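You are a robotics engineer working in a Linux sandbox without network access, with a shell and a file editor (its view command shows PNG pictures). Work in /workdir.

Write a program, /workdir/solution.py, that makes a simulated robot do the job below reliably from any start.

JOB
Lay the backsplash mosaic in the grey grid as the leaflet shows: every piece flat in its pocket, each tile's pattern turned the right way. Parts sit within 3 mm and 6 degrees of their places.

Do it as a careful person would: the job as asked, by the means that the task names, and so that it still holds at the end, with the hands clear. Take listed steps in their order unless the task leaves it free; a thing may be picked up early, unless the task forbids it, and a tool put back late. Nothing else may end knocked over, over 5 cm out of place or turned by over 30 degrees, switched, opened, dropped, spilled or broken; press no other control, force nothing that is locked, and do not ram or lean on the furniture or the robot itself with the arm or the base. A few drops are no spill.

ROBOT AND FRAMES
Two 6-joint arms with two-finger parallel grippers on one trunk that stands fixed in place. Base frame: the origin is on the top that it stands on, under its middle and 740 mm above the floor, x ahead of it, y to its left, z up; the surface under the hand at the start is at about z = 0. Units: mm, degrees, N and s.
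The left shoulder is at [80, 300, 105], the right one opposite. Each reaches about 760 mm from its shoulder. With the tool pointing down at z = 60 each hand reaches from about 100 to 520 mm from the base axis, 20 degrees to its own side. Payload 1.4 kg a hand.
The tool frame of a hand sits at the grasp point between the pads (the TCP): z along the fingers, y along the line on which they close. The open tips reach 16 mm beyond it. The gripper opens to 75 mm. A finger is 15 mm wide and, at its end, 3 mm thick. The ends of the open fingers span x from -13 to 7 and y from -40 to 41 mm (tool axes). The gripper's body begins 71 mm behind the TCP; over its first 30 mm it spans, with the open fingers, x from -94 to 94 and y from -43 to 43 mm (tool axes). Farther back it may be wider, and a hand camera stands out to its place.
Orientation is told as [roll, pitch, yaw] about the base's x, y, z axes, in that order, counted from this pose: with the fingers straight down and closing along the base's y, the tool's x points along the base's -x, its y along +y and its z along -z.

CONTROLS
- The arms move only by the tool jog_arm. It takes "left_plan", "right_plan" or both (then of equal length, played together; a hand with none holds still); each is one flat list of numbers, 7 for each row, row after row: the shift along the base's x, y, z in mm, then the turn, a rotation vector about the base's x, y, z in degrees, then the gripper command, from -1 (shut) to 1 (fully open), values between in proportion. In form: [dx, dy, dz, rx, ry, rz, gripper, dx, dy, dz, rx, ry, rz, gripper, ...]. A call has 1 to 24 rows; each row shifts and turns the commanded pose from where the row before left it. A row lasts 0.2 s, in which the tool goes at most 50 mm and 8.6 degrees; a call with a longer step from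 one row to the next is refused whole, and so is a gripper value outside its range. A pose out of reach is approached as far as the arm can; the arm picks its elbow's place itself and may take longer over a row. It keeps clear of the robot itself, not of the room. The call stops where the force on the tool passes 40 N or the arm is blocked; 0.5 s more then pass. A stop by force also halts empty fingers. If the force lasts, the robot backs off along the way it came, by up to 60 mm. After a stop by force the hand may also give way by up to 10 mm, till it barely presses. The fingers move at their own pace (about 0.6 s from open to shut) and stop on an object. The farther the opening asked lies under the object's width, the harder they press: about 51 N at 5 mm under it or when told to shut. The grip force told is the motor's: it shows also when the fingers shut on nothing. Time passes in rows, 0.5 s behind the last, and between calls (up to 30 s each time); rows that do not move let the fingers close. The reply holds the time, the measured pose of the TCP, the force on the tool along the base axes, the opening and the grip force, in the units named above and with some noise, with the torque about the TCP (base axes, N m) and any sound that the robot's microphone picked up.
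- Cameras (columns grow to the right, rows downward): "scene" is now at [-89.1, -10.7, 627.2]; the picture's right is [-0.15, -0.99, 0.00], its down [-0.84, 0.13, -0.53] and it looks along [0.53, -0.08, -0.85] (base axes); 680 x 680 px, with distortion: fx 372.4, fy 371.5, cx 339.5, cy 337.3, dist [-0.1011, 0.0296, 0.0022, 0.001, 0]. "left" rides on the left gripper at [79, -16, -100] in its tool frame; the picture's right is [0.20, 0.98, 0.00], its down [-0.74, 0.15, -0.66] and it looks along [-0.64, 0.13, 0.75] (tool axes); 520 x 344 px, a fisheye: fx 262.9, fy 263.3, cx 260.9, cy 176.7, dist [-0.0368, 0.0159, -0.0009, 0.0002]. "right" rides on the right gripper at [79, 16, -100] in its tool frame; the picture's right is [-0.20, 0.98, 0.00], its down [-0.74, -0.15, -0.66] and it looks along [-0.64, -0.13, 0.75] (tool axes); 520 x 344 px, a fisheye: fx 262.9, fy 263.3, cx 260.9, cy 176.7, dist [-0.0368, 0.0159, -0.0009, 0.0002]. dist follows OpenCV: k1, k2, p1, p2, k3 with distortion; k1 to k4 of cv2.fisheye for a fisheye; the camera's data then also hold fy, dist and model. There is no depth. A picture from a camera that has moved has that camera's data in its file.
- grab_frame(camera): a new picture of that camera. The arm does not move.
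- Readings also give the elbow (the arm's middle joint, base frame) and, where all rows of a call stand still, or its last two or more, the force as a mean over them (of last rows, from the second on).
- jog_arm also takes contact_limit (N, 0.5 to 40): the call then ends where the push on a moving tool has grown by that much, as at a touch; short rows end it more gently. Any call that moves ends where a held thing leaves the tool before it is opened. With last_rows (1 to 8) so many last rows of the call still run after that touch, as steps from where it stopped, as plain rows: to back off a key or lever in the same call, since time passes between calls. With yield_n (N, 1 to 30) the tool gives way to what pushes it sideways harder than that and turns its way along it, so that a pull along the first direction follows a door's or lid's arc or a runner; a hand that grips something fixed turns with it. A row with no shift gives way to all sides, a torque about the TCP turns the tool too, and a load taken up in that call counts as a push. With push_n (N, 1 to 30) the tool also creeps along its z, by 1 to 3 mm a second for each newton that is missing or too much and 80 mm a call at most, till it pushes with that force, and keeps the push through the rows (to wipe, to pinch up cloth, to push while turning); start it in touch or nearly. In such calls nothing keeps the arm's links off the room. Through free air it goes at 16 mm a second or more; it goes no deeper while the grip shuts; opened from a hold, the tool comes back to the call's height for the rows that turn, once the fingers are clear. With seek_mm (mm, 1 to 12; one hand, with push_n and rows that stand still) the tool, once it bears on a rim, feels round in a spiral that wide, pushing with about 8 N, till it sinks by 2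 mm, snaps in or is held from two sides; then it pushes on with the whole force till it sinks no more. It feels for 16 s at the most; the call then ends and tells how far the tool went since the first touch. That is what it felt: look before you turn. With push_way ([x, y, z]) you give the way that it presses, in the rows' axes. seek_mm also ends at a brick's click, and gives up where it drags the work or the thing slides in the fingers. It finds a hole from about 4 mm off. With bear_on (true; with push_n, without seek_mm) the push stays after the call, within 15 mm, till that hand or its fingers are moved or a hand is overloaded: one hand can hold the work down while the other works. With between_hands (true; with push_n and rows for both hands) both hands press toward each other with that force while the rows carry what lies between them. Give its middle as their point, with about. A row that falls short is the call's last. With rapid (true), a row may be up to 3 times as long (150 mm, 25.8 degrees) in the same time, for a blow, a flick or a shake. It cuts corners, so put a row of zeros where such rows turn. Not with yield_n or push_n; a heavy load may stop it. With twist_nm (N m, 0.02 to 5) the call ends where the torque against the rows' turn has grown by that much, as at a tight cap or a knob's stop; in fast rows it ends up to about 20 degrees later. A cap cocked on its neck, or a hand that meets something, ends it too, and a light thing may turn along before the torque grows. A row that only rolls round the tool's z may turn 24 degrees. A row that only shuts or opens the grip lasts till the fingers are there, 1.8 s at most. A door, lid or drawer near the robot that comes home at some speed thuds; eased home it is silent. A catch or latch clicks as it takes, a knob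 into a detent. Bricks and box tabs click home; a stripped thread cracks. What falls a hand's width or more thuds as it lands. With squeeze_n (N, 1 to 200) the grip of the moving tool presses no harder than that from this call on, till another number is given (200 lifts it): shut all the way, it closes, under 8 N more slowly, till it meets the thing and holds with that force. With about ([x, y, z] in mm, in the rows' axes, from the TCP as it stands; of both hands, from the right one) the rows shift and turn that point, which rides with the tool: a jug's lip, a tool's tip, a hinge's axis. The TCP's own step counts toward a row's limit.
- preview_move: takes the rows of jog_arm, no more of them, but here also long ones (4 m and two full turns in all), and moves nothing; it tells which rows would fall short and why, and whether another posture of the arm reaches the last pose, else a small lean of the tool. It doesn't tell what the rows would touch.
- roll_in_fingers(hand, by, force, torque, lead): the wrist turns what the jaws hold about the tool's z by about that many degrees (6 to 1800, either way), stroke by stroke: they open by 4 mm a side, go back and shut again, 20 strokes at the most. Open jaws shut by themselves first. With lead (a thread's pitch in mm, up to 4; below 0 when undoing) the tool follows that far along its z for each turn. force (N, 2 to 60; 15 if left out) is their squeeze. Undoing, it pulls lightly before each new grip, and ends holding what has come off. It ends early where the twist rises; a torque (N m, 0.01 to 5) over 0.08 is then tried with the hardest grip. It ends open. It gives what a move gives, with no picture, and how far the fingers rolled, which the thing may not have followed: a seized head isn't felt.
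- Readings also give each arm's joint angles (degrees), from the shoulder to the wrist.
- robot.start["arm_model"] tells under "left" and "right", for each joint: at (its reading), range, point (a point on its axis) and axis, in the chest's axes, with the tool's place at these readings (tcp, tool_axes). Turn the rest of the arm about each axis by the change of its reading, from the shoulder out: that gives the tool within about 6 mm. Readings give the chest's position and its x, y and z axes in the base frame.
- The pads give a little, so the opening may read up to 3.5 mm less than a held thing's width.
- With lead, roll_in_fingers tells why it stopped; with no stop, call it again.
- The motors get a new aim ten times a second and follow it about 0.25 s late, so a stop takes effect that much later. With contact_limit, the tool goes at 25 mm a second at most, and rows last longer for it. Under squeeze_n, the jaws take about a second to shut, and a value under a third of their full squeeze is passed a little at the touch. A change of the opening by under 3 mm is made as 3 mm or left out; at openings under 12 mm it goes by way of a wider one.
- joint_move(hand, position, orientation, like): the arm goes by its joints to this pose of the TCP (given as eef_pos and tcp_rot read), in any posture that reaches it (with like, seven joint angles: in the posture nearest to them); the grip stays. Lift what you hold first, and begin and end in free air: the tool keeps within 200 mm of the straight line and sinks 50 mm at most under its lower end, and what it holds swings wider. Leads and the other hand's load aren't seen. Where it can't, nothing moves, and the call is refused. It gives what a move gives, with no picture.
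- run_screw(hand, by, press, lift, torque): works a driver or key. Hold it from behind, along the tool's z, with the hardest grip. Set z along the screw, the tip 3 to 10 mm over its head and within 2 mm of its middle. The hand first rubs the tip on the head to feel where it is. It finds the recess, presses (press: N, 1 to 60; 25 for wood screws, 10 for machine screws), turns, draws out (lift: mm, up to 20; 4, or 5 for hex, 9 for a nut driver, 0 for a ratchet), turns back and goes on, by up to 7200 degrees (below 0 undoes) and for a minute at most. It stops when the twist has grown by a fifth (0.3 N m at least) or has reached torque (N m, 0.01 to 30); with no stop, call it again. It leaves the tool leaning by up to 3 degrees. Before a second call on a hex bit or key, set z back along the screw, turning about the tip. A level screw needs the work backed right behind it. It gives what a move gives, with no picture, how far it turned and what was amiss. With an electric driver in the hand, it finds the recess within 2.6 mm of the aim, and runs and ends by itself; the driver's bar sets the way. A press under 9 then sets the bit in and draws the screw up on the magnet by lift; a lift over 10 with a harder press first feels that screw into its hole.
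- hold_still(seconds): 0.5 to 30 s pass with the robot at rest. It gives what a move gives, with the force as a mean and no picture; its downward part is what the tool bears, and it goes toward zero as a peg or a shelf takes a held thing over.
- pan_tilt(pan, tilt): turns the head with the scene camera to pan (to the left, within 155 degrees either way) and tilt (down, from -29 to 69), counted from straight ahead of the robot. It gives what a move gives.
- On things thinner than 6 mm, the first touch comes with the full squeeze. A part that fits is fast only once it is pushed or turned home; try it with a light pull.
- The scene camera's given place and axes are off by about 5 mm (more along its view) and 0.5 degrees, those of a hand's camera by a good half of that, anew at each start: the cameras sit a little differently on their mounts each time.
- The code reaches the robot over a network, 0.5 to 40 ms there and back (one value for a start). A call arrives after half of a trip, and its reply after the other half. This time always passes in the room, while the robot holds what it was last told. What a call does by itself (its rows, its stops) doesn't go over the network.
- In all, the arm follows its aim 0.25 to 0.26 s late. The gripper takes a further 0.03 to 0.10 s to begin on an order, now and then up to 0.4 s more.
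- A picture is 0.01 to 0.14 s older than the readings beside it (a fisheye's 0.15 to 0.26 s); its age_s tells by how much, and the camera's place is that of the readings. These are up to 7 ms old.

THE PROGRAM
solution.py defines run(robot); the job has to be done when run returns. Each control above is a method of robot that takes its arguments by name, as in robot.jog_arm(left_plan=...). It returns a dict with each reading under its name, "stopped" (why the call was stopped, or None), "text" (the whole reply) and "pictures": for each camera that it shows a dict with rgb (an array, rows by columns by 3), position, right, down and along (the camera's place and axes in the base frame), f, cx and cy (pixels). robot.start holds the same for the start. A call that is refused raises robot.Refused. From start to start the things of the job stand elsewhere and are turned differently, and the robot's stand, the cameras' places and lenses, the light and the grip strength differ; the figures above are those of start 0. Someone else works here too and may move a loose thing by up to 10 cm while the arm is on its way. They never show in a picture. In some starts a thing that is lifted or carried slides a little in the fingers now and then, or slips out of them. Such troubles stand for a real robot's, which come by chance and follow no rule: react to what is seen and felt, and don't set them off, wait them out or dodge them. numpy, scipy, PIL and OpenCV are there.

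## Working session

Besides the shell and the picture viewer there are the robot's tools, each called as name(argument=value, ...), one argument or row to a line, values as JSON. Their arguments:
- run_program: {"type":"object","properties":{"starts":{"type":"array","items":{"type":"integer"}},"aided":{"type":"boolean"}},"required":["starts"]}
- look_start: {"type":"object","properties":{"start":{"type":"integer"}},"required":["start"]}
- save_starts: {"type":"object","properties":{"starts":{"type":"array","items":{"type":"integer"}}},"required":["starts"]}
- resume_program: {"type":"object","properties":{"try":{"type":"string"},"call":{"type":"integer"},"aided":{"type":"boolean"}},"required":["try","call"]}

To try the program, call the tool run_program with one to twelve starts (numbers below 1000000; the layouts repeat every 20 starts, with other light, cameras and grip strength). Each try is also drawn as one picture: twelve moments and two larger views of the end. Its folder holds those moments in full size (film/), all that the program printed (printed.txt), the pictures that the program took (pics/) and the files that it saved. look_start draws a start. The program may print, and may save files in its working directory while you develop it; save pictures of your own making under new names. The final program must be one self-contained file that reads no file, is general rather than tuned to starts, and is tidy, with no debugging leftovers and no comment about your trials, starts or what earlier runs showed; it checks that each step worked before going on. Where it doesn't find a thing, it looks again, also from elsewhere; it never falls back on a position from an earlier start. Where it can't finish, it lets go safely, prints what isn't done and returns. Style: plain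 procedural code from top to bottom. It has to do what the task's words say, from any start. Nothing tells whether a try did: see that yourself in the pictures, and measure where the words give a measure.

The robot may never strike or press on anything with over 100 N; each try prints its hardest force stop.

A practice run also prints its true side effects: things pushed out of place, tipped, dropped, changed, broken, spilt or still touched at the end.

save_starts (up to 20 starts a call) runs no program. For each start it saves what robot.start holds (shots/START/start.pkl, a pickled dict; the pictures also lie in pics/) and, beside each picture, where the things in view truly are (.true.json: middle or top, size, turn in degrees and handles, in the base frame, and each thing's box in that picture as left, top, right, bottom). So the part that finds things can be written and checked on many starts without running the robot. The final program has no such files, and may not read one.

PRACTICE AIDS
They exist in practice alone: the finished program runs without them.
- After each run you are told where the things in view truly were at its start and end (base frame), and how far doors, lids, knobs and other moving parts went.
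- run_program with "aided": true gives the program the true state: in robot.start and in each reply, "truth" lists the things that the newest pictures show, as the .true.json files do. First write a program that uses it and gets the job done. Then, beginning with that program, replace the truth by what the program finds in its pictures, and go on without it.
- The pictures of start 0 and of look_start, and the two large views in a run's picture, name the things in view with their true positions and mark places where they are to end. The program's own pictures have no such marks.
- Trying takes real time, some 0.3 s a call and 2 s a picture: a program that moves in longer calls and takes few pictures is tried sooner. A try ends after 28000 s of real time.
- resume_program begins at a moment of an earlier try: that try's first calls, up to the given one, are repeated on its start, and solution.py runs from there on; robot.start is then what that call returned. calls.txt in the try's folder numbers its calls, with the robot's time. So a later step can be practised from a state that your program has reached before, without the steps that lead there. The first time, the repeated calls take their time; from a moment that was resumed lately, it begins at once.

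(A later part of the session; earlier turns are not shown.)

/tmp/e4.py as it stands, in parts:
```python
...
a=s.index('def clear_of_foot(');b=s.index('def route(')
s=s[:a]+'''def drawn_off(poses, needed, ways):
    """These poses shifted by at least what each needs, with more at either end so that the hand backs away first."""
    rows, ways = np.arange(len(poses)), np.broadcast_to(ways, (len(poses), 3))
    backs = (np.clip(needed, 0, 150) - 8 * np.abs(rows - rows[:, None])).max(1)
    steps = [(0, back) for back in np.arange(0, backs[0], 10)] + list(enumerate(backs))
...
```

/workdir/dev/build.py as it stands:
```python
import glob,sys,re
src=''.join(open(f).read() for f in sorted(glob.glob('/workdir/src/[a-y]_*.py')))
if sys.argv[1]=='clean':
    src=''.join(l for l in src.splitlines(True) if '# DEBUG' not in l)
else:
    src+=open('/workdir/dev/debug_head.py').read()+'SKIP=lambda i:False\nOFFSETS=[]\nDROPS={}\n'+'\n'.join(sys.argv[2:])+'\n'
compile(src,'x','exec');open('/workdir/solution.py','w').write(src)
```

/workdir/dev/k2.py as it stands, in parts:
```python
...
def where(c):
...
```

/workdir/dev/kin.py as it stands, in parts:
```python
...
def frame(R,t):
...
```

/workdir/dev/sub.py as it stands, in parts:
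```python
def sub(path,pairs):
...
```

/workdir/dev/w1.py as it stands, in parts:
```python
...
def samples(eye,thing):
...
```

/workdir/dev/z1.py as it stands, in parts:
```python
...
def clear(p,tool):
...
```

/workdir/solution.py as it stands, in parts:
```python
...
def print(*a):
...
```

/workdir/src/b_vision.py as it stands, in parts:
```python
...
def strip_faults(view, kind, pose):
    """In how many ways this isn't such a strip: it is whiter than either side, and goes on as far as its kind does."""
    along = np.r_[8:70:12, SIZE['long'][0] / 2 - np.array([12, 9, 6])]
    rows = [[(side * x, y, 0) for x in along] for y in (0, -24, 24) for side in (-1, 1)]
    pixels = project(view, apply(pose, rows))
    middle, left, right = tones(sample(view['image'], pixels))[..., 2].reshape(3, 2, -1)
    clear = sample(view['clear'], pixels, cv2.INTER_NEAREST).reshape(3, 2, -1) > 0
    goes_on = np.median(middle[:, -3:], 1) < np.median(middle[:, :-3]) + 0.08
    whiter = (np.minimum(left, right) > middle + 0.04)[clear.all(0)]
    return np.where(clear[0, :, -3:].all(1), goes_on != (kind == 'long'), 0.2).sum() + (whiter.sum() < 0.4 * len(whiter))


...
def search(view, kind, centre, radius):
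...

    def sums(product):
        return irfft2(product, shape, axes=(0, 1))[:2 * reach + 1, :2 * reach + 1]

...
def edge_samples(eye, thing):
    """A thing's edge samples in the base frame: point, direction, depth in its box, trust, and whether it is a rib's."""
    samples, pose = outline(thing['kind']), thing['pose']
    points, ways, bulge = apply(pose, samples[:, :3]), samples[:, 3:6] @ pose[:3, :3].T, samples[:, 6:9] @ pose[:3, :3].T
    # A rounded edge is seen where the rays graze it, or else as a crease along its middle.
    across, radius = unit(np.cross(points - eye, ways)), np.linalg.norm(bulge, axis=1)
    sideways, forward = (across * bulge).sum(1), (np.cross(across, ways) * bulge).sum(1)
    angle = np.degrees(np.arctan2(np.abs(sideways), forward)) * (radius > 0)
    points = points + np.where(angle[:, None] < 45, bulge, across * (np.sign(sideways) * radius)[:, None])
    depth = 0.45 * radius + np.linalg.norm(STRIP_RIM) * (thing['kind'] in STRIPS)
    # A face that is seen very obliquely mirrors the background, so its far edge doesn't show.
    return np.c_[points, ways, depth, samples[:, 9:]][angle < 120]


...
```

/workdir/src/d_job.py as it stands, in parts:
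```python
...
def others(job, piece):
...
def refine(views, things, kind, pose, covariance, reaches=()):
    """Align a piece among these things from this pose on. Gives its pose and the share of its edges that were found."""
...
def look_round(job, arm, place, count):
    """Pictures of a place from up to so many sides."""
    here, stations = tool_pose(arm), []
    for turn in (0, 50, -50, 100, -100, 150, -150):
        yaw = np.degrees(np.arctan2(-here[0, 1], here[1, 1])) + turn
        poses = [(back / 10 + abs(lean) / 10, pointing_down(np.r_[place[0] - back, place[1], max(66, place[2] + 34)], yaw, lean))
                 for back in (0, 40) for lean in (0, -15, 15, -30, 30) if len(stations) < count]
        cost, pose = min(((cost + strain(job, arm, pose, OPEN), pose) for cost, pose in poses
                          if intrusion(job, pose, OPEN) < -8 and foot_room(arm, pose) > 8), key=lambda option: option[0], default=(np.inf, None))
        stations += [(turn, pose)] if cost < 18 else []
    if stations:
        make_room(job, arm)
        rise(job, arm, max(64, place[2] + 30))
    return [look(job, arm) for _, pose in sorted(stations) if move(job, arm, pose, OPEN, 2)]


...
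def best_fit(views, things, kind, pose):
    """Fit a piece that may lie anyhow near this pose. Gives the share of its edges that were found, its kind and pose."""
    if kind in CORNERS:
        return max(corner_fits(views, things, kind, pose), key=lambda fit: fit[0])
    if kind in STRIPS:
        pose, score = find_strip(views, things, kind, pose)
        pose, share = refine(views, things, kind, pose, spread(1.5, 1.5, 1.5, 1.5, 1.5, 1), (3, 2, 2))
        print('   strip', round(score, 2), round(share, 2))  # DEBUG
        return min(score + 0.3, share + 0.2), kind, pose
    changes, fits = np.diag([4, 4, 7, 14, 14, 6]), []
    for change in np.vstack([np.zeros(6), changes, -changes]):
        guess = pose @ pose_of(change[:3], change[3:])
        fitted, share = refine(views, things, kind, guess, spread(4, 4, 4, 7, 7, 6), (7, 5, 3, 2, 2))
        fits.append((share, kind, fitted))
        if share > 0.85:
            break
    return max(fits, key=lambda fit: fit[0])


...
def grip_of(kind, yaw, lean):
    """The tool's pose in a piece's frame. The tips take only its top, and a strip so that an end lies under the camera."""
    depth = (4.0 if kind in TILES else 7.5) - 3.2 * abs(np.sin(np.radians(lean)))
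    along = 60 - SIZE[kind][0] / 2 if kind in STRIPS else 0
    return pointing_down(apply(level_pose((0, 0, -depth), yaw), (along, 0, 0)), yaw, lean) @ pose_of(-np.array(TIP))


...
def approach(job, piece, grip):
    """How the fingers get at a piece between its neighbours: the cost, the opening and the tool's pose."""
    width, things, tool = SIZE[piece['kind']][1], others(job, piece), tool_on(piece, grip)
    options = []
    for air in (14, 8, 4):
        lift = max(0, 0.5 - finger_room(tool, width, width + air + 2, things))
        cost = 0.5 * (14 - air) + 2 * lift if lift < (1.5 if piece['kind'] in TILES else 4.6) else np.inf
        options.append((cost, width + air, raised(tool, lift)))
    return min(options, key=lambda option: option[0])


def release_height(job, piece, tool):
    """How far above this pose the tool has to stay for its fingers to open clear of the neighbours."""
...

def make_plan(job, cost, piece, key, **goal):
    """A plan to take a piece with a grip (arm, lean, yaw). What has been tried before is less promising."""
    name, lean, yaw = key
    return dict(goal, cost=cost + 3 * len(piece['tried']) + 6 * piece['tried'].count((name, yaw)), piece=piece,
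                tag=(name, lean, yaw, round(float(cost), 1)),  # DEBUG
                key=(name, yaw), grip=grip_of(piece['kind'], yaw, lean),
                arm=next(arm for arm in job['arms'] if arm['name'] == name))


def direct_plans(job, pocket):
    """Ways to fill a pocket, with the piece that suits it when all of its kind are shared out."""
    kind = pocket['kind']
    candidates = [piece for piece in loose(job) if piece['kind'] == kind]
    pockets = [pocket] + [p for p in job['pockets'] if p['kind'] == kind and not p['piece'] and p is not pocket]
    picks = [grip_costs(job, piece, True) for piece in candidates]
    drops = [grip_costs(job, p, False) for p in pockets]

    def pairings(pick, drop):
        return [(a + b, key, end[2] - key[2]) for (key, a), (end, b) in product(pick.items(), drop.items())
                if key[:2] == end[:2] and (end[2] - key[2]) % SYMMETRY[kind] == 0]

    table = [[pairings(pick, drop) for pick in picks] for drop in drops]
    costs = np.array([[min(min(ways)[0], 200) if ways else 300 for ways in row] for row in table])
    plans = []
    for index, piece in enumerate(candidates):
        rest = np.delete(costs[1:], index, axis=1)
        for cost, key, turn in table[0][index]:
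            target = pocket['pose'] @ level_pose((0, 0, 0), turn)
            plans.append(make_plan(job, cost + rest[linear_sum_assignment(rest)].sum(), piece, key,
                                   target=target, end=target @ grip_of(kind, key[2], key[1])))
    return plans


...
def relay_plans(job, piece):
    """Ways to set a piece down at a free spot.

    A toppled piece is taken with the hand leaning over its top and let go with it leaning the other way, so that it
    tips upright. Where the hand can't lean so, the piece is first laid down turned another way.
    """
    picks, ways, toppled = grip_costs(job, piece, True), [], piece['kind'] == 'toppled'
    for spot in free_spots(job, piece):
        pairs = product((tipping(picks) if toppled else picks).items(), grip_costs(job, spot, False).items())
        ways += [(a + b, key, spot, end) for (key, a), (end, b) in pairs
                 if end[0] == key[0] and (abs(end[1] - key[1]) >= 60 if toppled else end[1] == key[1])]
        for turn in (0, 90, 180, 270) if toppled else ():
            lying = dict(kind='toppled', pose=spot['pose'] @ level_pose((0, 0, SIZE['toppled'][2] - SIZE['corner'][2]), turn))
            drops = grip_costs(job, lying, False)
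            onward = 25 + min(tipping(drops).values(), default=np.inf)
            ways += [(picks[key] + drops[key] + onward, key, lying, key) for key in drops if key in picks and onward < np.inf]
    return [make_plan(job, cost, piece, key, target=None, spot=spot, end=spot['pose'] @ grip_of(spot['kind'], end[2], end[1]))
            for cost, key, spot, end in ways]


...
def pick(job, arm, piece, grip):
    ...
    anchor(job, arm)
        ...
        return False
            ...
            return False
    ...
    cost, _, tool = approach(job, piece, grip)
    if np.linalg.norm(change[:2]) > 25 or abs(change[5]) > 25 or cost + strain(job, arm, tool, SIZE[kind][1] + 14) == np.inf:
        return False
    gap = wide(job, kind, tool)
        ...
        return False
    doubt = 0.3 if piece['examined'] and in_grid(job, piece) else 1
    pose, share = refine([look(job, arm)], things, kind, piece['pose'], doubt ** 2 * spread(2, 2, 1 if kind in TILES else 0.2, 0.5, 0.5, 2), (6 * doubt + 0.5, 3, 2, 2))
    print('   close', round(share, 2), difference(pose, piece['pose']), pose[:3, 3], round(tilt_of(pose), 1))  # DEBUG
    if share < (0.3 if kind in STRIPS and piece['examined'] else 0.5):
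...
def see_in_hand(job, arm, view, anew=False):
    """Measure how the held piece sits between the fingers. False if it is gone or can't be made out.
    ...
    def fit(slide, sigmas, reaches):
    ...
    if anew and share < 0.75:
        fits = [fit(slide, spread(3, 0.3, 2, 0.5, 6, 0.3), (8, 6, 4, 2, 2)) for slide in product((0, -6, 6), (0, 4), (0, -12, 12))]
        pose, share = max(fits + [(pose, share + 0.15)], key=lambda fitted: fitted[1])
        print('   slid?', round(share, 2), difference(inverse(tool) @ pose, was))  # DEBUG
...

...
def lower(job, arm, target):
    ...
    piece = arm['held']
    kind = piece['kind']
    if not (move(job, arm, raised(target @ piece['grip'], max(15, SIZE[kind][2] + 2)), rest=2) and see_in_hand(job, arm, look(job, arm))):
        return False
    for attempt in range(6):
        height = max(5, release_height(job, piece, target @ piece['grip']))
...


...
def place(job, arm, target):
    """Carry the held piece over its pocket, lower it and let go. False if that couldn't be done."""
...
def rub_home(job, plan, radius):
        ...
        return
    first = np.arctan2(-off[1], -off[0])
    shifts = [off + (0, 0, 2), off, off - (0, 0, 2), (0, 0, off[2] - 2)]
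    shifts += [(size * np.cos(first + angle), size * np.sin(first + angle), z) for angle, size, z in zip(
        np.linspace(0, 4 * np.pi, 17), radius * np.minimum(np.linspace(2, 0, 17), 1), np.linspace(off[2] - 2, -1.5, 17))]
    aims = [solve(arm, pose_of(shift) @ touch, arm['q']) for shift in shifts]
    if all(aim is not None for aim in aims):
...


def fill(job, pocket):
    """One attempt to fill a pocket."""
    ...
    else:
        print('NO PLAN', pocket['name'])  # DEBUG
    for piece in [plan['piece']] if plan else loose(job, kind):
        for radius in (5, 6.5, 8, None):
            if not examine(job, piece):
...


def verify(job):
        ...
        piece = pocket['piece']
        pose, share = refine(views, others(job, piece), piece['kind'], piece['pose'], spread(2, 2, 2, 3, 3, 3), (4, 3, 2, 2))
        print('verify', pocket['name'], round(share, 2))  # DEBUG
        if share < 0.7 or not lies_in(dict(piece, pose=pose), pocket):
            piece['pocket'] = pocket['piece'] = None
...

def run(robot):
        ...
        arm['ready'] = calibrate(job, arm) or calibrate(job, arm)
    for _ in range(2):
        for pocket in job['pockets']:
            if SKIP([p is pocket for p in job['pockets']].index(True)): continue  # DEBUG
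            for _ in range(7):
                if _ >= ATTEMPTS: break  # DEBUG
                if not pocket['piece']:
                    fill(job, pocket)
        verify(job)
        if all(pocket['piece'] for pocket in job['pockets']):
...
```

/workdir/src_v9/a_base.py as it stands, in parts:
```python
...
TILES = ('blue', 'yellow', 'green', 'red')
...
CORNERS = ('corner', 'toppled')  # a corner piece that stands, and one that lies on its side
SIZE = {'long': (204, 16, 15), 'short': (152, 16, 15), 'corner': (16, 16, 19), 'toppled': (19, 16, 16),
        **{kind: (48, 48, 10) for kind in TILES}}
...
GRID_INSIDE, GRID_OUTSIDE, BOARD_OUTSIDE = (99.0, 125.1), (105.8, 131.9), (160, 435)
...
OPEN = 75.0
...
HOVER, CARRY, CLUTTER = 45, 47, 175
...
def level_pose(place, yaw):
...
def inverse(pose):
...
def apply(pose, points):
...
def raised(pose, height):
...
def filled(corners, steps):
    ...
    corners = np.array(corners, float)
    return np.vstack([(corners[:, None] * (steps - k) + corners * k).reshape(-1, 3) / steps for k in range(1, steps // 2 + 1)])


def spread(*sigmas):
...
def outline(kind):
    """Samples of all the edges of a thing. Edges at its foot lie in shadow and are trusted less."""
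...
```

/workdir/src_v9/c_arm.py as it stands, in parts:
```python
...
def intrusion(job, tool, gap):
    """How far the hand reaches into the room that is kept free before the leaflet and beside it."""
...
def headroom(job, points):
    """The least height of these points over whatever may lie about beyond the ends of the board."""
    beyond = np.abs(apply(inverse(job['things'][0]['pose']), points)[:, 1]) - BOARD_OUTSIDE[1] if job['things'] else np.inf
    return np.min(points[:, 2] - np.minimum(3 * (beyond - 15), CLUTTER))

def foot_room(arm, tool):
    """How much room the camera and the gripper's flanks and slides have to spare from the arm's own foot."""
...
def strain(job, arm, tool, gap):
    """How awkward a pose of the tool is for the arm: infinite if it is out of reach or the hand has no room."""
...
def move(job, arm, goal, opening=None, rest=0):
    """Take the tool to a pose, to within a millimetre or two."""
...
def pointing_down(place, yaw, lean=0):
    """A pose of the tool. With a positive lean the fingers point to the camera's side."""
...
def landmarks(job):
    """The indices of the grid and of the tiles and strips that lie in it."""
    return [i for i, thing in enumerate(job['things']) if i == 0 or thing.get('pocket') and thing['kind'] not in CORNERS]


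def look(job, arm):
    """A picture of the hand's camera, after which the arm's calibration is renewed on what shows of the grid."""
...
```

```bash
cd /workdir; cp -r src src_v10; cat > /tmp/e.py <<'E'
import sys;sys.path.insert(0,'dev')
from sub import sub
sub('src/a_base.py',[("""    return np.vstack([(corners[:, None] * (steps - k) + corners * k).reshape(-1, 3) / steps for k in range(1, steps // 2 + 1)])
""","""    shares = np.arange(1, steps // 2 + 1) / steps
    return np.vstack([(corners[:, None] * (1 - share) + corners * share).reshape(-1, 3) for share in shares])
""")])
sub('src/b_vision.py',[("""    return np.where(clear[0, :, -3:].all(1), goes_on != (kind == 'long'), 0.2).sum() + (whiter.sum() < 0.4 * len(whiter))
""","""    wrong_ends = np.where(clear[0, :, -3:].all(1), goes_on != (kind == 'long'), 0.2).sum()
    return wrong_ends + (whiter.sum() < 0.4 * len(whiter))
"""),
("""A thing's edge samples in the base frame: point, direction, depth in its box, trust, and whether it is a rib's.""",
 """A thing's edge samples in the base frame: point, direction, depth in its box, trust, and whether it's a rib."""),
("""    samples, pose = outline(thing['kind']), thing['pose']
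    points, ways, bulge = apply(pose, samples[:, :3]), samples[:, 3:6] @ pose[:3, :3].T, samples[:, 6:9] @ pose[:3, :3].T
""","""    samples, axes = outline(thing['kind']), thing['pose'][:3, :3].T
    points, ways, bulge = apply(thing['pose'], samples[:, :3]), samples[:, 3:6] @ axes, samples[:, 6:9] @ axes
"""),
("""    def sums(product):
        return irfft2(product, shape""","""    def sums(spectra):
        return irfft2(spectra, shape"""),
])
sub('src/c_arm.py',[("""    beyond = np.abs(apply(inverse(job['things'][0]['pose']), points)[:, 1]) - BOARD_OUTSIDE[1] if job['things'] else np.inf
""","""    if not job['things']:
        return points[:, 2].min() - CLUTTER
    beyond = np.abs(apply(inverse(job['things'][0]['pose']), points)[:, 1]) - BOARD_OUTSIDE[1]
"""),
("""    return [i for i, thing in enumerate(job['things']) if i == 0 or thing.get('pocket') and thing['kind'] not in CORNERS]
""","""    return [0] + [i for i, thing in enumerate(job['things']) if thing.get('pocket') and thing['kind'] not in CORNERS]
""")])
sub('src/d_job.py',[("""        poses = [(back / 10 + abs(lean) / 10, pointing_down(np.r_[place[0] - back, place[1], max(66, place[2] + 34)], yaw, lean))
                 for back in (0, 40) for lean in (0, -15, 15, -30, 30) if len(stations) < count]
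        cost, pose = min(((cost + strain(job, arm, pose, OPEN), pose) for cost, pose in poses
                          if intrusion(job, pose, OPEN) < -8 and foot_room(arm, pose) > 8), key=lambda option: option[0], default=(np.inf, None))
        stations += [(turn, pose)] if cost < 18 else []
""","""        options = []
        for back, lean in product((0, 40), (0, -15, 15, -30, 30)):
            pose = pointing_down((place[0] - back, place[1], max(66, place[2] + 34)), yaw, lean)
            if len(stations) < count and intrusion(job, pose, OPEN) < -8 and foot_room(arm, pose) > 8:
                options.append((back / 10 + abs(lean) / 10 + strain(job, arm, pose, OPEN), pose))
        cost, pose = min(options, key=lambda option: option[0], default=(np.inf, None))
        if cost < 18:
            stations.append((turn, pose))
"""),
("""Fit a piece that may lie anyhow near this pose. Gives the share of its edges that were found, its kind and pose.""",
 """Fit a piece that may lie anyhow near this pose. Gives how well it fits, its kind and its pose."""),
("""The tool's pose in a piece's frame. The tips take only its top, and a strip so that an end lies under the camera.""",
 """The tool's pose in a piece's frame. The tips take only its top; a strip's end comes to lie under the camera."""),
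("""            lying = dict(kind='toppled', pose=spot['pose'] @ level_pose((0, 0, SIZE['toppled'][2] - SIZE['corner'][2]), turn))
""","""            turned = spot['pose'] @ level_pose((0, 0, SIZE['toppled'][2] - SIZE['corner'][2]), turn)
            lying = dict(kind='toppled', pose=turned)
"""),
("""            ways += [(picks[key] + drops[key] + onward, key, lying, key) for key in drops if key in picks and onward < np.inf]
    return [make_plan(job, cost, piece, key, target=None, spot=spot, end=spot['pose'] @ grip_of(spot['kind'], end[2], end[1]))
            for cost, key, spot, end in ways]
""","""            ways += [(picks[key] + drops[key] + onward, key, lying, key) for key in drops if key in picks]
    return [make_plan(job, cost, piece, key, target=None, spot=spot, end=spot['pose'] @ grip_of(spot['kind'], yaw, lean))
            for cost, key, spot, (_, lean, yaw) in ways if cost < np.inf]
""".replace("make_plan(job, cost, piece, key, target=None, spot=spot, end=spot['pose'] @ grip_of(spot['kind'], yaw, lean))","make_plan(job, cost, piece, key, spot['pose'] @ grip_of(spot['kind'], yaw, lean), spot=spot)")),
("""def make_plan(job, cost, piece, key, **goal):
    \"\"\"A plan to take a piece with a grip (arm, lean, yaw). What has been tried before is less promising.\"\"\"
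    name, lean, yaw = key
    return dict(goal, cost=cost + 3 * len(piece['tried']) + 6 * piece['tried'].count((name, yaw)), piece=piece,
                tag=(name, lean, yaw, round(float(cost), 1)),  # DEBUG
                key=(name, yaw), grip=grip_of(piece['kind'], yaw, lean),
""","""def make_plan(job, cost, piece, key, end, target=None, spot=None):
    \"\"\"A plan to take a piece with a grip (arm, lean, yaw) to a target in the grid or to a free spot.

    The tool ends at the given pose. What has been tried before is less promising.
    \"\"\"
    name, lean, yaw = key
    return dict(cost=cost + 3 * len(piece['tried']) + 6 * piece['tried'].count((name, yaw)), piece=piece,
                tag=(name, lean, yaw, round(float(cost), 1)),  # DEBUG
                key=(name, yaw), grip=grip_of(piece['kind'], yaw, lean), end=end, target=target, spot=spot,
"""),
("""                                   target=target, end=target @ grip_of(kind, key[2], key[1])))""",
 """                                   target @ grip_of(kind, key[2], key[1]), target=target))"""),
("""    if np.linalg.norm(change[:2]) > 25 or abs(change[5]) > 25 or cost + strain(job, arm, tool, SIZE[kind][1] + 14) == np.inf:
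""","""    cost += strain(job, arm, tool, SIZE[kind][1] + 14)
    if np.linalg.norm(change[:2]) > 25 or abs(change[5]) > 25 or cost == np.inf:
"""),
("""    pose, share = refine([look(job, arm)], things, kind, piece['pose'], doubt ** 2 * spread(2, 2, 1 if kind in TILES else 0.2, 0.5, 0.5, 2), (6 * doubt + 0.5, 3, 2, 2))
""","""    covariance = doubt ** 2 * spread(2, 2, 1 if kind in TILES else 0.2, 0.5, 0.5, 2)
    pose, share = refine([look(job, arm)], things, kind, piece['pose'], covariance, (6 * doubt + 0.5, 3, 2, 2))
"""),
("""        fits = [fit(slide, spread(3, 0.3, 2, 0.5, 6, 0.3), (8, 6, 4, 2, 2)) for slide in product((0, -6, 6), (0, 4), (0, -12, 12))]
""","""        slides = product((0, -6, 6), (0, 4), (0, -12, 12))
        fits = [fit(slide, spread(3, 0.3, 2, 0.5, 6, 0.3), (8, 6, 4, 2, 2)) for slide in slides]
"""),
("""    kind = piece['kind']
    if not (move(job, arm, raised(target @ piece['grip'], max(15, SIZE[kind][2] + 2)), rest=2) and see_in_hand(job, arm, look(job, arm))):
""","""    kind = piece['kind']
    above = raised(target @ piece['grip'], max(15, SIZE[kind][2] + 2))
    if not (move(job, arm, above, rest=2) and see_in_hand(job, arm, look(job, arm))):
"""),
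("""    first = np.arctan2(-off[1], -off[0])
    shifts = [off + (0, 0, 2), off, off - (0, 0, 2), (0, 0, off[2] - 2)]
    shifts += [(size * np.cos(first + angle), size * np.sin(first + angle), z) for angle, size, z in zip(
        np.linspace(0, 4 * np.pi, 17), radius * np.minimum(np.linspace(2, 0, 17), 1), np.linspace(off[2] - 2, -1.5, 17))]
""","""    angles = np.arctan2(-off[1], -off[0]) + np.linspace(0, 4 * np.pi, 17)
    radii, heights = radius * np.minimum(np.linspace(2, 0, 17), 1), np.linspace(off[2] - 2, -1.5, 17)
    shifts = [off + (0, 0, 2), off, off - (0, 0, 2), (0, 0, off[2] - 2)]
    shifts += zip(radii * np.cos(angles), radii * np.sin(angles), heights)
"""),
("""        pose, share = refine(views, others(job, piece), piece['kind'], piece['pose'], spread(2, 2, 2, 3, 3, 3), (4, 3, 2, 2))
""","""        pose, share = refine(views, others(job, piece), piece['kind'], piece['pose'],
                             spread(2, 2, 2, 3, 3, 3), (4, 3, 2, 2))
"""),
("""    else:
        print('NO PLAN', pocket['name'])  # DEBUG
""","""    if not plan: print('NO PLAN', pocket['name'])  # DEBUG
"""),
])
E
python3 /tmp/e.py && python3 dev/build.py clean; wc solution.py; awk 'length>120{print FILENAME":"FNR": "length}' solution.py; grep -n "DEBUG\|truth\|note" solution.py
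cat > dev/names.py <<'E'
import ast,builtins,sys,symtable
src=open('/workdir/solution.py').read();t=ast.parse(src)
top=symtable.symtable(src,'x','exec');defined={s.get_name() for s in top.get_symbols() if s.is_assigned() or s.is_imported() or s.is_namespace()}
used=set()
def walk(tb):
    for s in tb.get_symbols():
        if s.is_referenced() and (s.is_global() or tb is top):used.add(s.get_name())
        if tb is not top and s.is_local() and not s.is_referenced() and not s.is_free() and s.get_name() not in('_','.0') and not any(s.get_name() in [x.get_name() for x in c.get_symbols()] for c in tb.get_children()):print('unused local',tb.get_name(),s.get_name())
    for c in tb.get_children():walk(c)
walk(top)
print('undefined',used-defined-set(dir(builtins)));print('unused',defined-used)
E
python3 dev/names.py
```

```text
 1916 13510 99565 solution.py
unused local rectangle trust
unused local rectangle spacing
unused local rectangle corners
unused local outline s
unused local outline x
unused local outline y
unused local outline z
unused local finger_hulls gap
unused local strip_faults along
unused local strip_faults y
unused local strip_faults side
unused local strip_brightness kind
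unused local strip_brightness y
unused local slid_to_end kind
unused local slid_to_end z
unused local slid_to_end y
unused local search turn
unused local measure_edges view
unused local measure_edges pixels
unused local measure_edges tangent
unused local align edges_after
unused local edges_after motion
unused local find_strip things
unused local find_strip slid
unused local detour to_leaflet
unused local move lead
unused local tour yaw
unused local tour lean
unused local tour place
unused local loose kind
unused local others piece
unused local hand_views place
unused local candidates_in job
unused local sightings job
unused local finger_room least
unused local finger_room most
unused local direct_plans picks
unused local direct_plans pairings
unused local free_spots kind
unused local free_spots rest
unused local relay_plans onward
unused local run grid
undefined set()
unused {'run'}
```

```bash
cd /workdir; cat > /tmp/e.py <<'E'
import sys;sys.path.insert(0,'dev')
from sub import sub
sub('src/d_job.py',[("""    for _ in range(2):
        for pocket in job['pockets']:
""","""    attempts = 0
    for _ in range(2):
        for pocket in job['pockets']:
"""),
("""                if not pocket['piece']:
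                    fill(job, pocket)
""","""                if not pocket['piece'] and attempts < 60:
                    attempts += 1
                    fill(job, pocket)
""")])
E
python3 /tmp/e.py && python3 dev/build.py clean; tail -32 solution.py
```

```text
            piece['pocket'] = pocket['piece'] = None
            if examine(job, piece) and lies_in(piece, pocket):
                piece['pocket'], pocket['piece'] = pocket, piece


def run(robot):
    job = dict(robot=robot, arms=[make_arm(robot.start, name) for name in ('left', 'right')],
               things=[], doubts=[], spots=[])
    if not find_grid(job):
        print('Not done: the grid was not found.')
        return
    grid = job['things'][0]['pose']
    job['pockets'] = [dict(kind=kind, name=f'{kind} piece at ({x}, {y})', piece=None, plan=None,
                           pose=grid @ level_pose((x, y, SIZE[kind][2]), yaw))
                      for step in STEPS for kind, x, y, yaw in step]
    survey(job, SIZE)
    for arm in job['arms']:
        arm['ready'] = calibrate(job, arm) or calibrate(job, arm)
    attempts = 0
    for _ in range(2):
        for pocket in job['pockets']:
            for _ in range(7):
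                if not pocket['piece'] and attempts < 60:
                    attempts += 1
                    fill(job, pocket)
        verify(job)
        if all(pocket['piece'] for pocket in job['pockets']):
            break
    make_room(job, None)
    for pocket in job['pockets']:
        if not pocket['piece']:
            print(f"Not done: the {pocket['name']} of the grid isn't laid.")
```

run_program(
  starts=[90,91,92,93,94],
)

```text
start 90: the program ran to its end; ended at 1990 s after 993 calls; force stops 0; side effects: none; picture: runs/024_start90/film.png
truly, at the start (base frame, mm): blue tile middle [230.0, 75.0, 24.0], turned -93.0 degrees; yellow tile middle [230.0, -385.0, 24.0], turned -178.0 degrees; yellow tile middle [315.0, 155.0, 24.0], turned -89.0 degrees; blue tile middle [230.0, -305.0, 24.0], turned -92.0 degrees; green tile middle [400.0, -305.0, 24.0], turned -87.0 degrees; red tile middle [315.0, -385.0, 24.0], turned 93.0 degrees; red tile middle [400.0, 155.0, 24.0], turned -2.0 degrees; green tile middle [315.0, -305.0, 24.0], turned 89.0 degrees; blue tile middle [230.0, 155.0, 24.0], turned -177.0 degrees; yellow tile middle [315.0, 75.0, 24.0], turned -1.0 degrees; yellow tile middle [400.0, -385.0, 24.0], turned 179.0 degrees; blue tile middle [400.0, 75.0, 24.0], turned 88.0 degrees; long border strip middle [335.0, 280.0, 27.0], turned 0.0 degrees; short border strip middle [335.0, 230.0, 27.0], turned 0.0 degrees; long border strip middle [335.0, -510.0, 27.0], turned 0.0 degrees; short border strip middle [335.0, -460.0, 27.0], turned 0.0 degrees
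truly, at the end (base frame, mm): blue tile middle [387.0, -192.0, 21.0], turned 90.0 degrees; yellow tile middle [284.0, -140.0, 21.0], turned 0.0 degrees; yellow tile middle [283.0, -89.0, 21.0], turned -90.0 degrees; blue tile middle [284.0, -36.0, 21.0], turned -90.0 degrees; green tile middle [336.0, -193.0, 21.0], turned -180.0 degrees; red tile middle [336.0, -88.0, 21.0], turned 180.0 degrees; red tile middle [336.0, -141.0, 21.0], turned 0.0 degrees; green tile middle [336.0, -37.0, 21.0], turned -1.0 degrees; blue tile middle [283.0, -192.0, 21.0], turned 0.0 degrees; yellow tile middle [387.0, -141.0, 21.0], turned 90.0 degrees; yellow tile middle [388.0, -89.0, 21.0], turned 180.0 degrees; blue tile middle [388.0, -37.0, 21.0], turned -180.0 degrees; long border strip middle [248.0, -114.0, 24.0], turned -90.0 degrees; short border strip middle [336.0, -1.0, 24.0], turned 0.0 degrees; long border strip middle [424.0, -114.0, 24.0], turned 90.0 degrees; short border strip middle [335.0, -228.0, 24.0], turned 0.0 degrees

start 91: the program ran to its end; ended at 1731 s after 874 calls; force stops 0; side effects: none; picture: runs/024_start91/film.png
truly, at the start (base frame, mm): blue tile middle [180.0, 25.0, 24.0], turned -93.0 degrees; yellow tile middle [180.0, -435.0, 24.0], turned -178.0 degrees; yellow tile middle [265.0, 105.0, 24.0], turned -89.0 degrees; blue tile middle [180.0, -355.0, 24.0], turned -92.0 degrees; green tile middle [350.0, -355.0, 24.0], turned -87.0 degrees; red tile middle [265.0, -435.0, 24.0], turned 93.0 degrees; red tile middle [350.0, 105.0, 24.0], turned -2.0 degrees; green tile middle [265.0, -355.0, 24.0], turned 89.0 degrees; blue tile middle [180.0, 105.0, 24.0], turned -177.0 degrees; yellow tile middle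 [265.0, 25.0, 24.0], turned -1.0 degrees; yellow tile middle [350.0, -435.0, 24.0], turned 179.0 degrees; blue tile middle [350.0, 25.0, 24.0], turned 88.0 degrees; long border strip middle [285.0, 230.0, 27.0], turned 0.0 degrees; short border strip middle [285.0, 180.0, 27.0], turned 0.0 degrees; long border strip middle [285.0, -560.0, 27.0], turned 0.0 degrees; short border strip middle [285.0, -510.0, 27.0], turned 0.0 degrees
truly, at the end (base frame, mm): blue tile middle [233.0, -87.0, 21.0], turned -90.0 degrees; yellow tile middle [233.0, -191.0, 21.0], turned 0.0 degrees; yellow tile middle [337.0, -139.0, 21.0], turned -180.0 degrees; blue tile middle [233.0, -243.0, 21.0], turned 0.0 degrees; green tile middle [286.0, -87.0, 21.0], turned 0.0 degrees; red tile middle [286.0, -139.0, 21.0], turned 180.0 degrees; red tile middle [285.0, -191.0, 21.0], turned 0.0 degrees; green tile middle [285.0, -242.0, 21.0], turned 180.0 degrees; blue tile middle [338.0, -87.0, 21.0], turned -180.0 degrees; yellow tile middle [337.0, -191.0, 21.0], turned 90.0 degrees; yellow tile middle [234.0, -139.0, 21.0], turned -90.0 degrees; blue tile middle [337.0, -243.0, 21.0], turned 90.0 degrees; long border strip middle [197.0, -165.0, 24.0], turned -90.0 degrees; short border strip middle [286.0, -51.0, 24.0], turned 0.0 degrees; long border strip middle [373.0, -165.0, 24.0], turned 90.0 degrees; short border strip middle [286.0, -279.0, 24.0], turned 0.0 degrees

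start 92: the program ran to its end; ended at 1635 s after 842 calls; force stops 0; side effects: none; picture: runs/024_start92/film.png
truly, at the start (base frame, mm): blue tile middle [230.0, 75.0, 24.0], turned -93.0 degrees; yellow tile middle [230.0, -385.0, 24.0], turned -178.0 degrees; yellow tile middle [315.0, 155.0, 24.0], turned -89.0 degrees; blue tile middle [230.0, -305.0, 24.0], turned -92.0 degrees; green tile middle [400.0, -305.0, 24.0], turned -87.0 degrees; red tile middle [315.0, -385.0, 24.0], turned 93.0 degrees; red tile middle [400.0, 155.0, 24.0], turned -2.0 degrees; green tile middle [315.0, -305.0, 24.0], turned 89.0 degrees; blue tile middle [230.0, 155.0, 24.0], turned -177.0 degrees; yellow tile middle [315.0, 75.0, 24.0], turned -1.0 degrees; yellow tile middle [400.0, -385.0, 24.0], turned 179.0 degrees; blue tile middle [400.0, 75.0, 24.0], turned 88.0 degrees; long border strip middle [335.0, 280.0, 27.0], turned 0.0 degrees; short border strip middle [335.0, 230.0, 27.0], turned 0.0 degrees; long border strip middle [335.0, -510.0, 27.0], turned 0.0 degrees; short border strip middle [335.0, -460.0, 27.0], turned 0.0 degrees
truly, at the end (base frame, mm): blue tile middle [387.0, -194.0, 21.0], turned 90.0 degrees; yellow tile middle [283.0, -141.0, 21.0], turned 0.0 degrees; yellow tile middle [283.0, -90.0, 21.0], turned -90.0 degrees; blue tile middle [283.0, -193.0, 21.0], turned 0.0 degrees; green tile middle [336.0, -38.0, 21.0], turned 0.0 degrees; red tile middle [335.0, -141.0, 21.0], turned 0.0 degrees; red tile middle [336.0, -90.0, 21.0], turned -180.0 degrees; green tile middle [335.0, -194.0, 21.0], turned 180.0 degrees; blue tile middle [284.0, -37.0, 21.0], turned -90.0 degrees; yellow tile middle [387.0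, -142.0, 21.0], turned 90.0 degrees; yellow tile middle [387.0, -90.0, 21.0], turned -180.0 degrees; blue tile middle [387.0, -37.0, 21.0], turned -179.0 degrees; long border strip middle [247.0, -115.0, 24.0], turned -90.0 degrees; short border strip middle [336.0, -1.0, 24.0], turned 0.0 degrees; long border strip middle [424.0, -116.0, 24.0], turned 90.0 degrees; short border strip middle [335.0, -229.0, 24.0], turned 0.0 degrees

start 93: the program ran to its end; ended at 1566 s after 791 calls; force stops 0; side effects: none; picture: runs/024_start93/film.png
truly, at the start (base frame, mm): blue tile middle [180.0, 125.0, 24.0], turned -93.0 degrees; yellow tile middle [180.0, -335.0, 24.0], turned -178.0 degrees; yellow tile middle [265.0, 205.0, 24.0], turned -89.0 degrees; blue tile middle [180.0, -255.0, 24.0], turned -92.0 degrees; green tile middle [350.0, -255.0, 24.0], turned -87.0 degrees; red tile middle [265.0, -335.0, 24.0], turned 93.0 degrees; red tile middle [350.0, 205.0, 24.0], turned -2.0 degrees; green tile middle [265.0, -255.0, 24.0], turned 89.0 degrees; blue tile middle [180.0, 205.0, 24.0], turned -177.0 degrees; yellow tile middle [265.0, 125.0, 24.0], turned -1.0 degrees; yellow tile middle [350.0, -335.0, 24.0], turned 179.0 degrees; blue tile middle [350.0, 125.0, 24.0], turned 88.0 degrees; long border strip middle [285.0, 330.0, 27.0], turned 0.0 degrees; short border strip middle [285.0, 280.0, 27.0], turned 0.0 degrees; long border strip middle [285.0, -460.0, 27.0], turned 0.0 degrees; short border strip middle [285.0, -410.0, 27.0], turned 0.0 degrees
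truly, at the end (base frame, mm): blue tile middle [337.0, -143.0, 21.0], turned 90.0 degrees; yellow tile middle [337.0, -90.0, 21.0], turned 90.0 degrees; yellow tile middle [337.0, -38.0, 21.0], turned 180.0 degrees; blue tile middle [233.0, 14.0, 21.0], turned -90.0 degrees; green tile middle [285.0, -142.0, 21.0], turned -180.0 degrees; red tile middle [285.0, -38.0, 21.0], turned -180.0 degrees; red tile middle [285.0, -90.0, 21.0], turned 0.0 degrees; green tile middle [285.0, 14.0, 21.0], turned 0.0 degrees; blue tile middle [233.0, -142.0, 21.0], turned 0.0 degrees; yellow tile middle [233.0, -90.0, 21.0], turned 0.0 degrees; yellow tile middle [233.0, -38.0, 21.0], turned -90.0 degrees; blue tile middle [337.0, 13.0, 21.0], turned -180.0 degrees; long border strip middle [197.0, -64.0, 24.0], turned -90.0 degrees; short border strip middle [285.0, 50.0, 24.0], turned 0.0 degrees; long border strip middle [373.0, -64.0, 24.0], turned 90.0 degrees; short border strip middle [285.0, -179.0, 24.0], turned 0.0 degrees

start 94: the program ran to its end; ended at 1597 s after 826 calls; force stops 0; side effects: none; picture: runs/024_start94/film.png
truly, at the start (base frame, mm): blue tile middle [180.0, 75.0, 24.0], turned -93.0 degrees; yellow tile middle [265.0, 155.0, 24.0], turned -89.0 degrees; blue tile middle [180.0, -305.0, 24.0], turned -92.0 degrees; green tile middle [350.0, -305.0, 24.0], turned -87.0 degrees; red tile middle [265.0, -385.0, 24.0], turned 93.0 degrees; red tile middle [350.0, 155.0, 24.0], turned -2.0 degrees; green tile middle [265.0, -305.0, 24.0], turned 89.0 degrees; blue tile middle [180.0, 155.0, 24.0], turned -177.0 degrees; yellow tile middle [265.0, 75.0, 24.0], turned -1.0 degrees; yellow tile middle [350.0, -385.0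, 24.0], turned 179.0 degrees; blue tile middle [350.0, 75.0, 24.0], turned 88.0 degrees; long border strip middle [285.0, 280.0, 27.0], turned 0.0 degrees; short border strip middle [285.0, 230.0, 27.0], turned 0.0 degrees; long border strip middle [285.0, -510.0, 27.0], turned 0.0 degrees; short border strip middle [285.0, -460.0, 27.0], turned 0.0 degrees; corner tile middle [422.0, 36.0, 22.0], turned -98.0 degrees
truly, at the end (base frame, mm): blue tile middle [337.0, -193.0, 21.0], turned 90.0 degrees; yellow tile middle [233.0, -140.0, 21.0], turned 0.0 degrees; yellow tile middle [233.0, -88.0, 21.0], turned -90.0 degrees; blue tile middle [234.0, -192.0, 21.0], turned 0.0 degrees; green tile middle [286.0, -36.0, 21.0], turned 0.0 degrees; red tile middle [286.0, -141.0, 21.0], turned 0.0 degrees; red tile middle [286.0, -88.0, 21.0], turned 180.0 degrees; green tile middle [285.0, -192.0, 21.0], turned -180.0 degrees; blue tile middle [233.0, -36.0, 21.0], turned -90.0 degrees; yellow tile middle [337.0, -140.0, 21.0], turned 90.0 degrees; yellow tile middle [337.0, -88.0, 21.0], turned -180.0 degrees; blue tile middle [337.0, -37.0, 21.0], turned -180.0 degrees; long border strip middle [198.0, -114.0, 24.0], turned -90.0 degrees; short border strip middle [285.0, -1.0, 24.0], turned 0.0 degrees; long border strip middle [373.0, -115.0, 24.0], turned 90.0 degrees; short border strip middle [285.0, -229.0, 24.0], turned 0.0 degrees
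```

```bash
cd /workdir; ls runs/024_start90 runs/024_start90/film; ls runs/024_start90/pics | tail -8; cat runs/024_start9*/printed.txt; tail -5 runs/024_start90/calls.txt
```

```text
runs/024_start90:
calls.txt
film
film.png
pics
printed.txt
solution.py

runs/024_start90/film:
00_0s.png
01_56s.png
02_116s.png
03_194s.png
04_306s.png
05_476s.png
06_660s.png
07_864s.png
08_1071s.png
09_1326s.png
10_1630s.png
11_1990s.png
983_right.json
983_right.png
991_right.json
991_right.png
993_right.json
993_right.png
996_right.json
996_right.png
989 1975.4 s jog_arm
990 1975.4 s grab_frame
991 1980.6 s jog_arm
992 1986.0 s jog_arm
993 1990.0 s jog_arm
```

View /workdir/runs/024_start90/film.png

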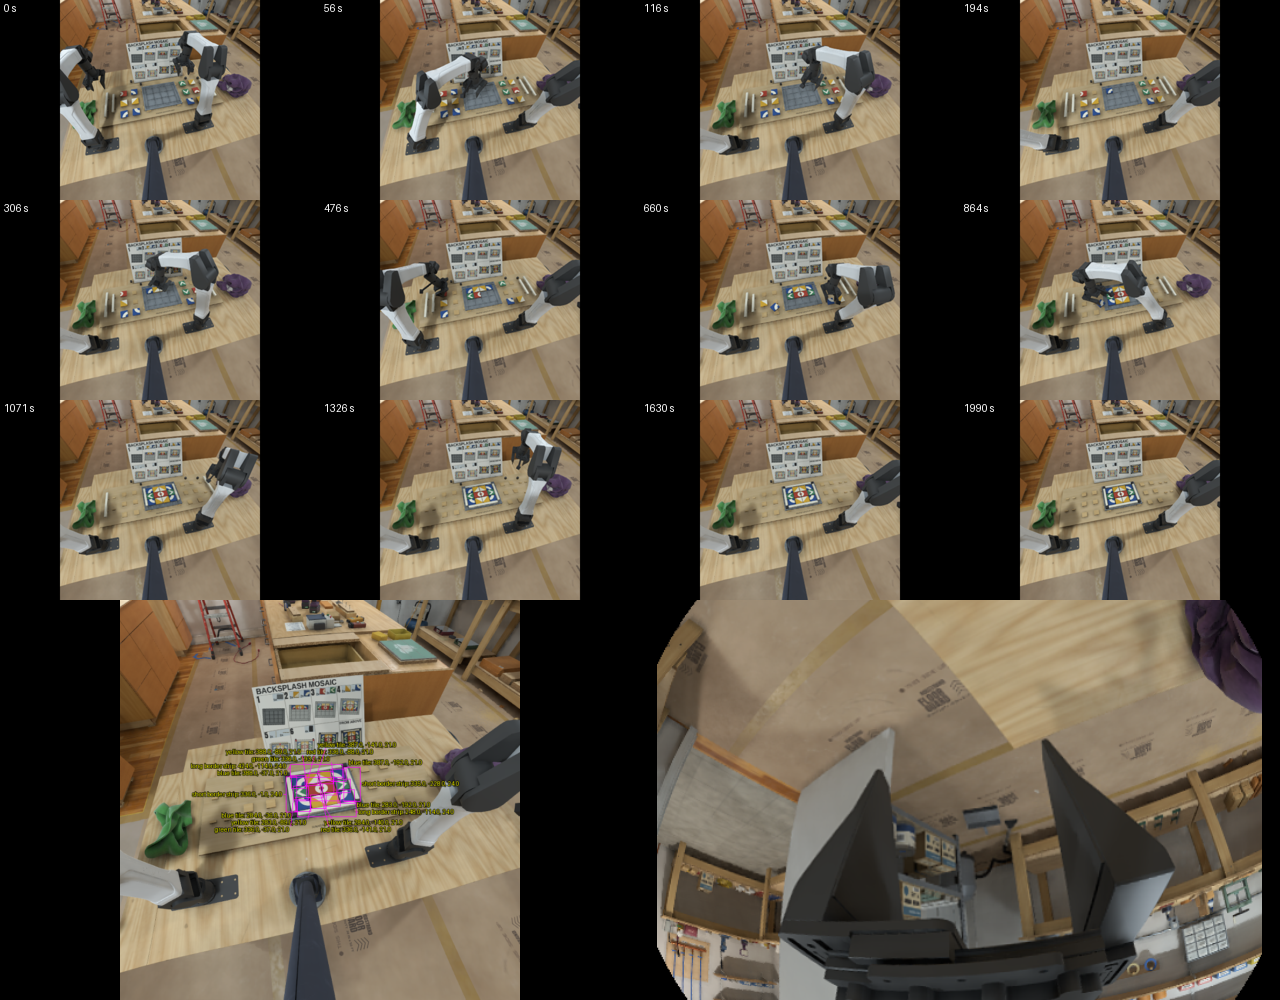

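```bash
cd /workdir; cat > dev/last.py <<'E'
import sys,glob,cv2,numpy as np
rows=[]
for run in sys.argv[1:]:
    fs=sorted(glob.glob(run+'/pics/*.png'),key=lambda f:int(f.split('/')[-1].split('_')[0]))
    ims=[cv2.imread(f)[:290,40:480] for f in (fs[-6],fs[-3],fs[-2],fs[-1])]
    r=np.hstack(ims).copy();cv2.putText(r,run[-8:],(4,18),0,0.6,(0,255,255),2);rows.append(r)
cv2.imwrite('pics/a.png',np.vstack(rows))
E
python3 dev/last.py runs/024_start9*
```

```text
(no output)
```

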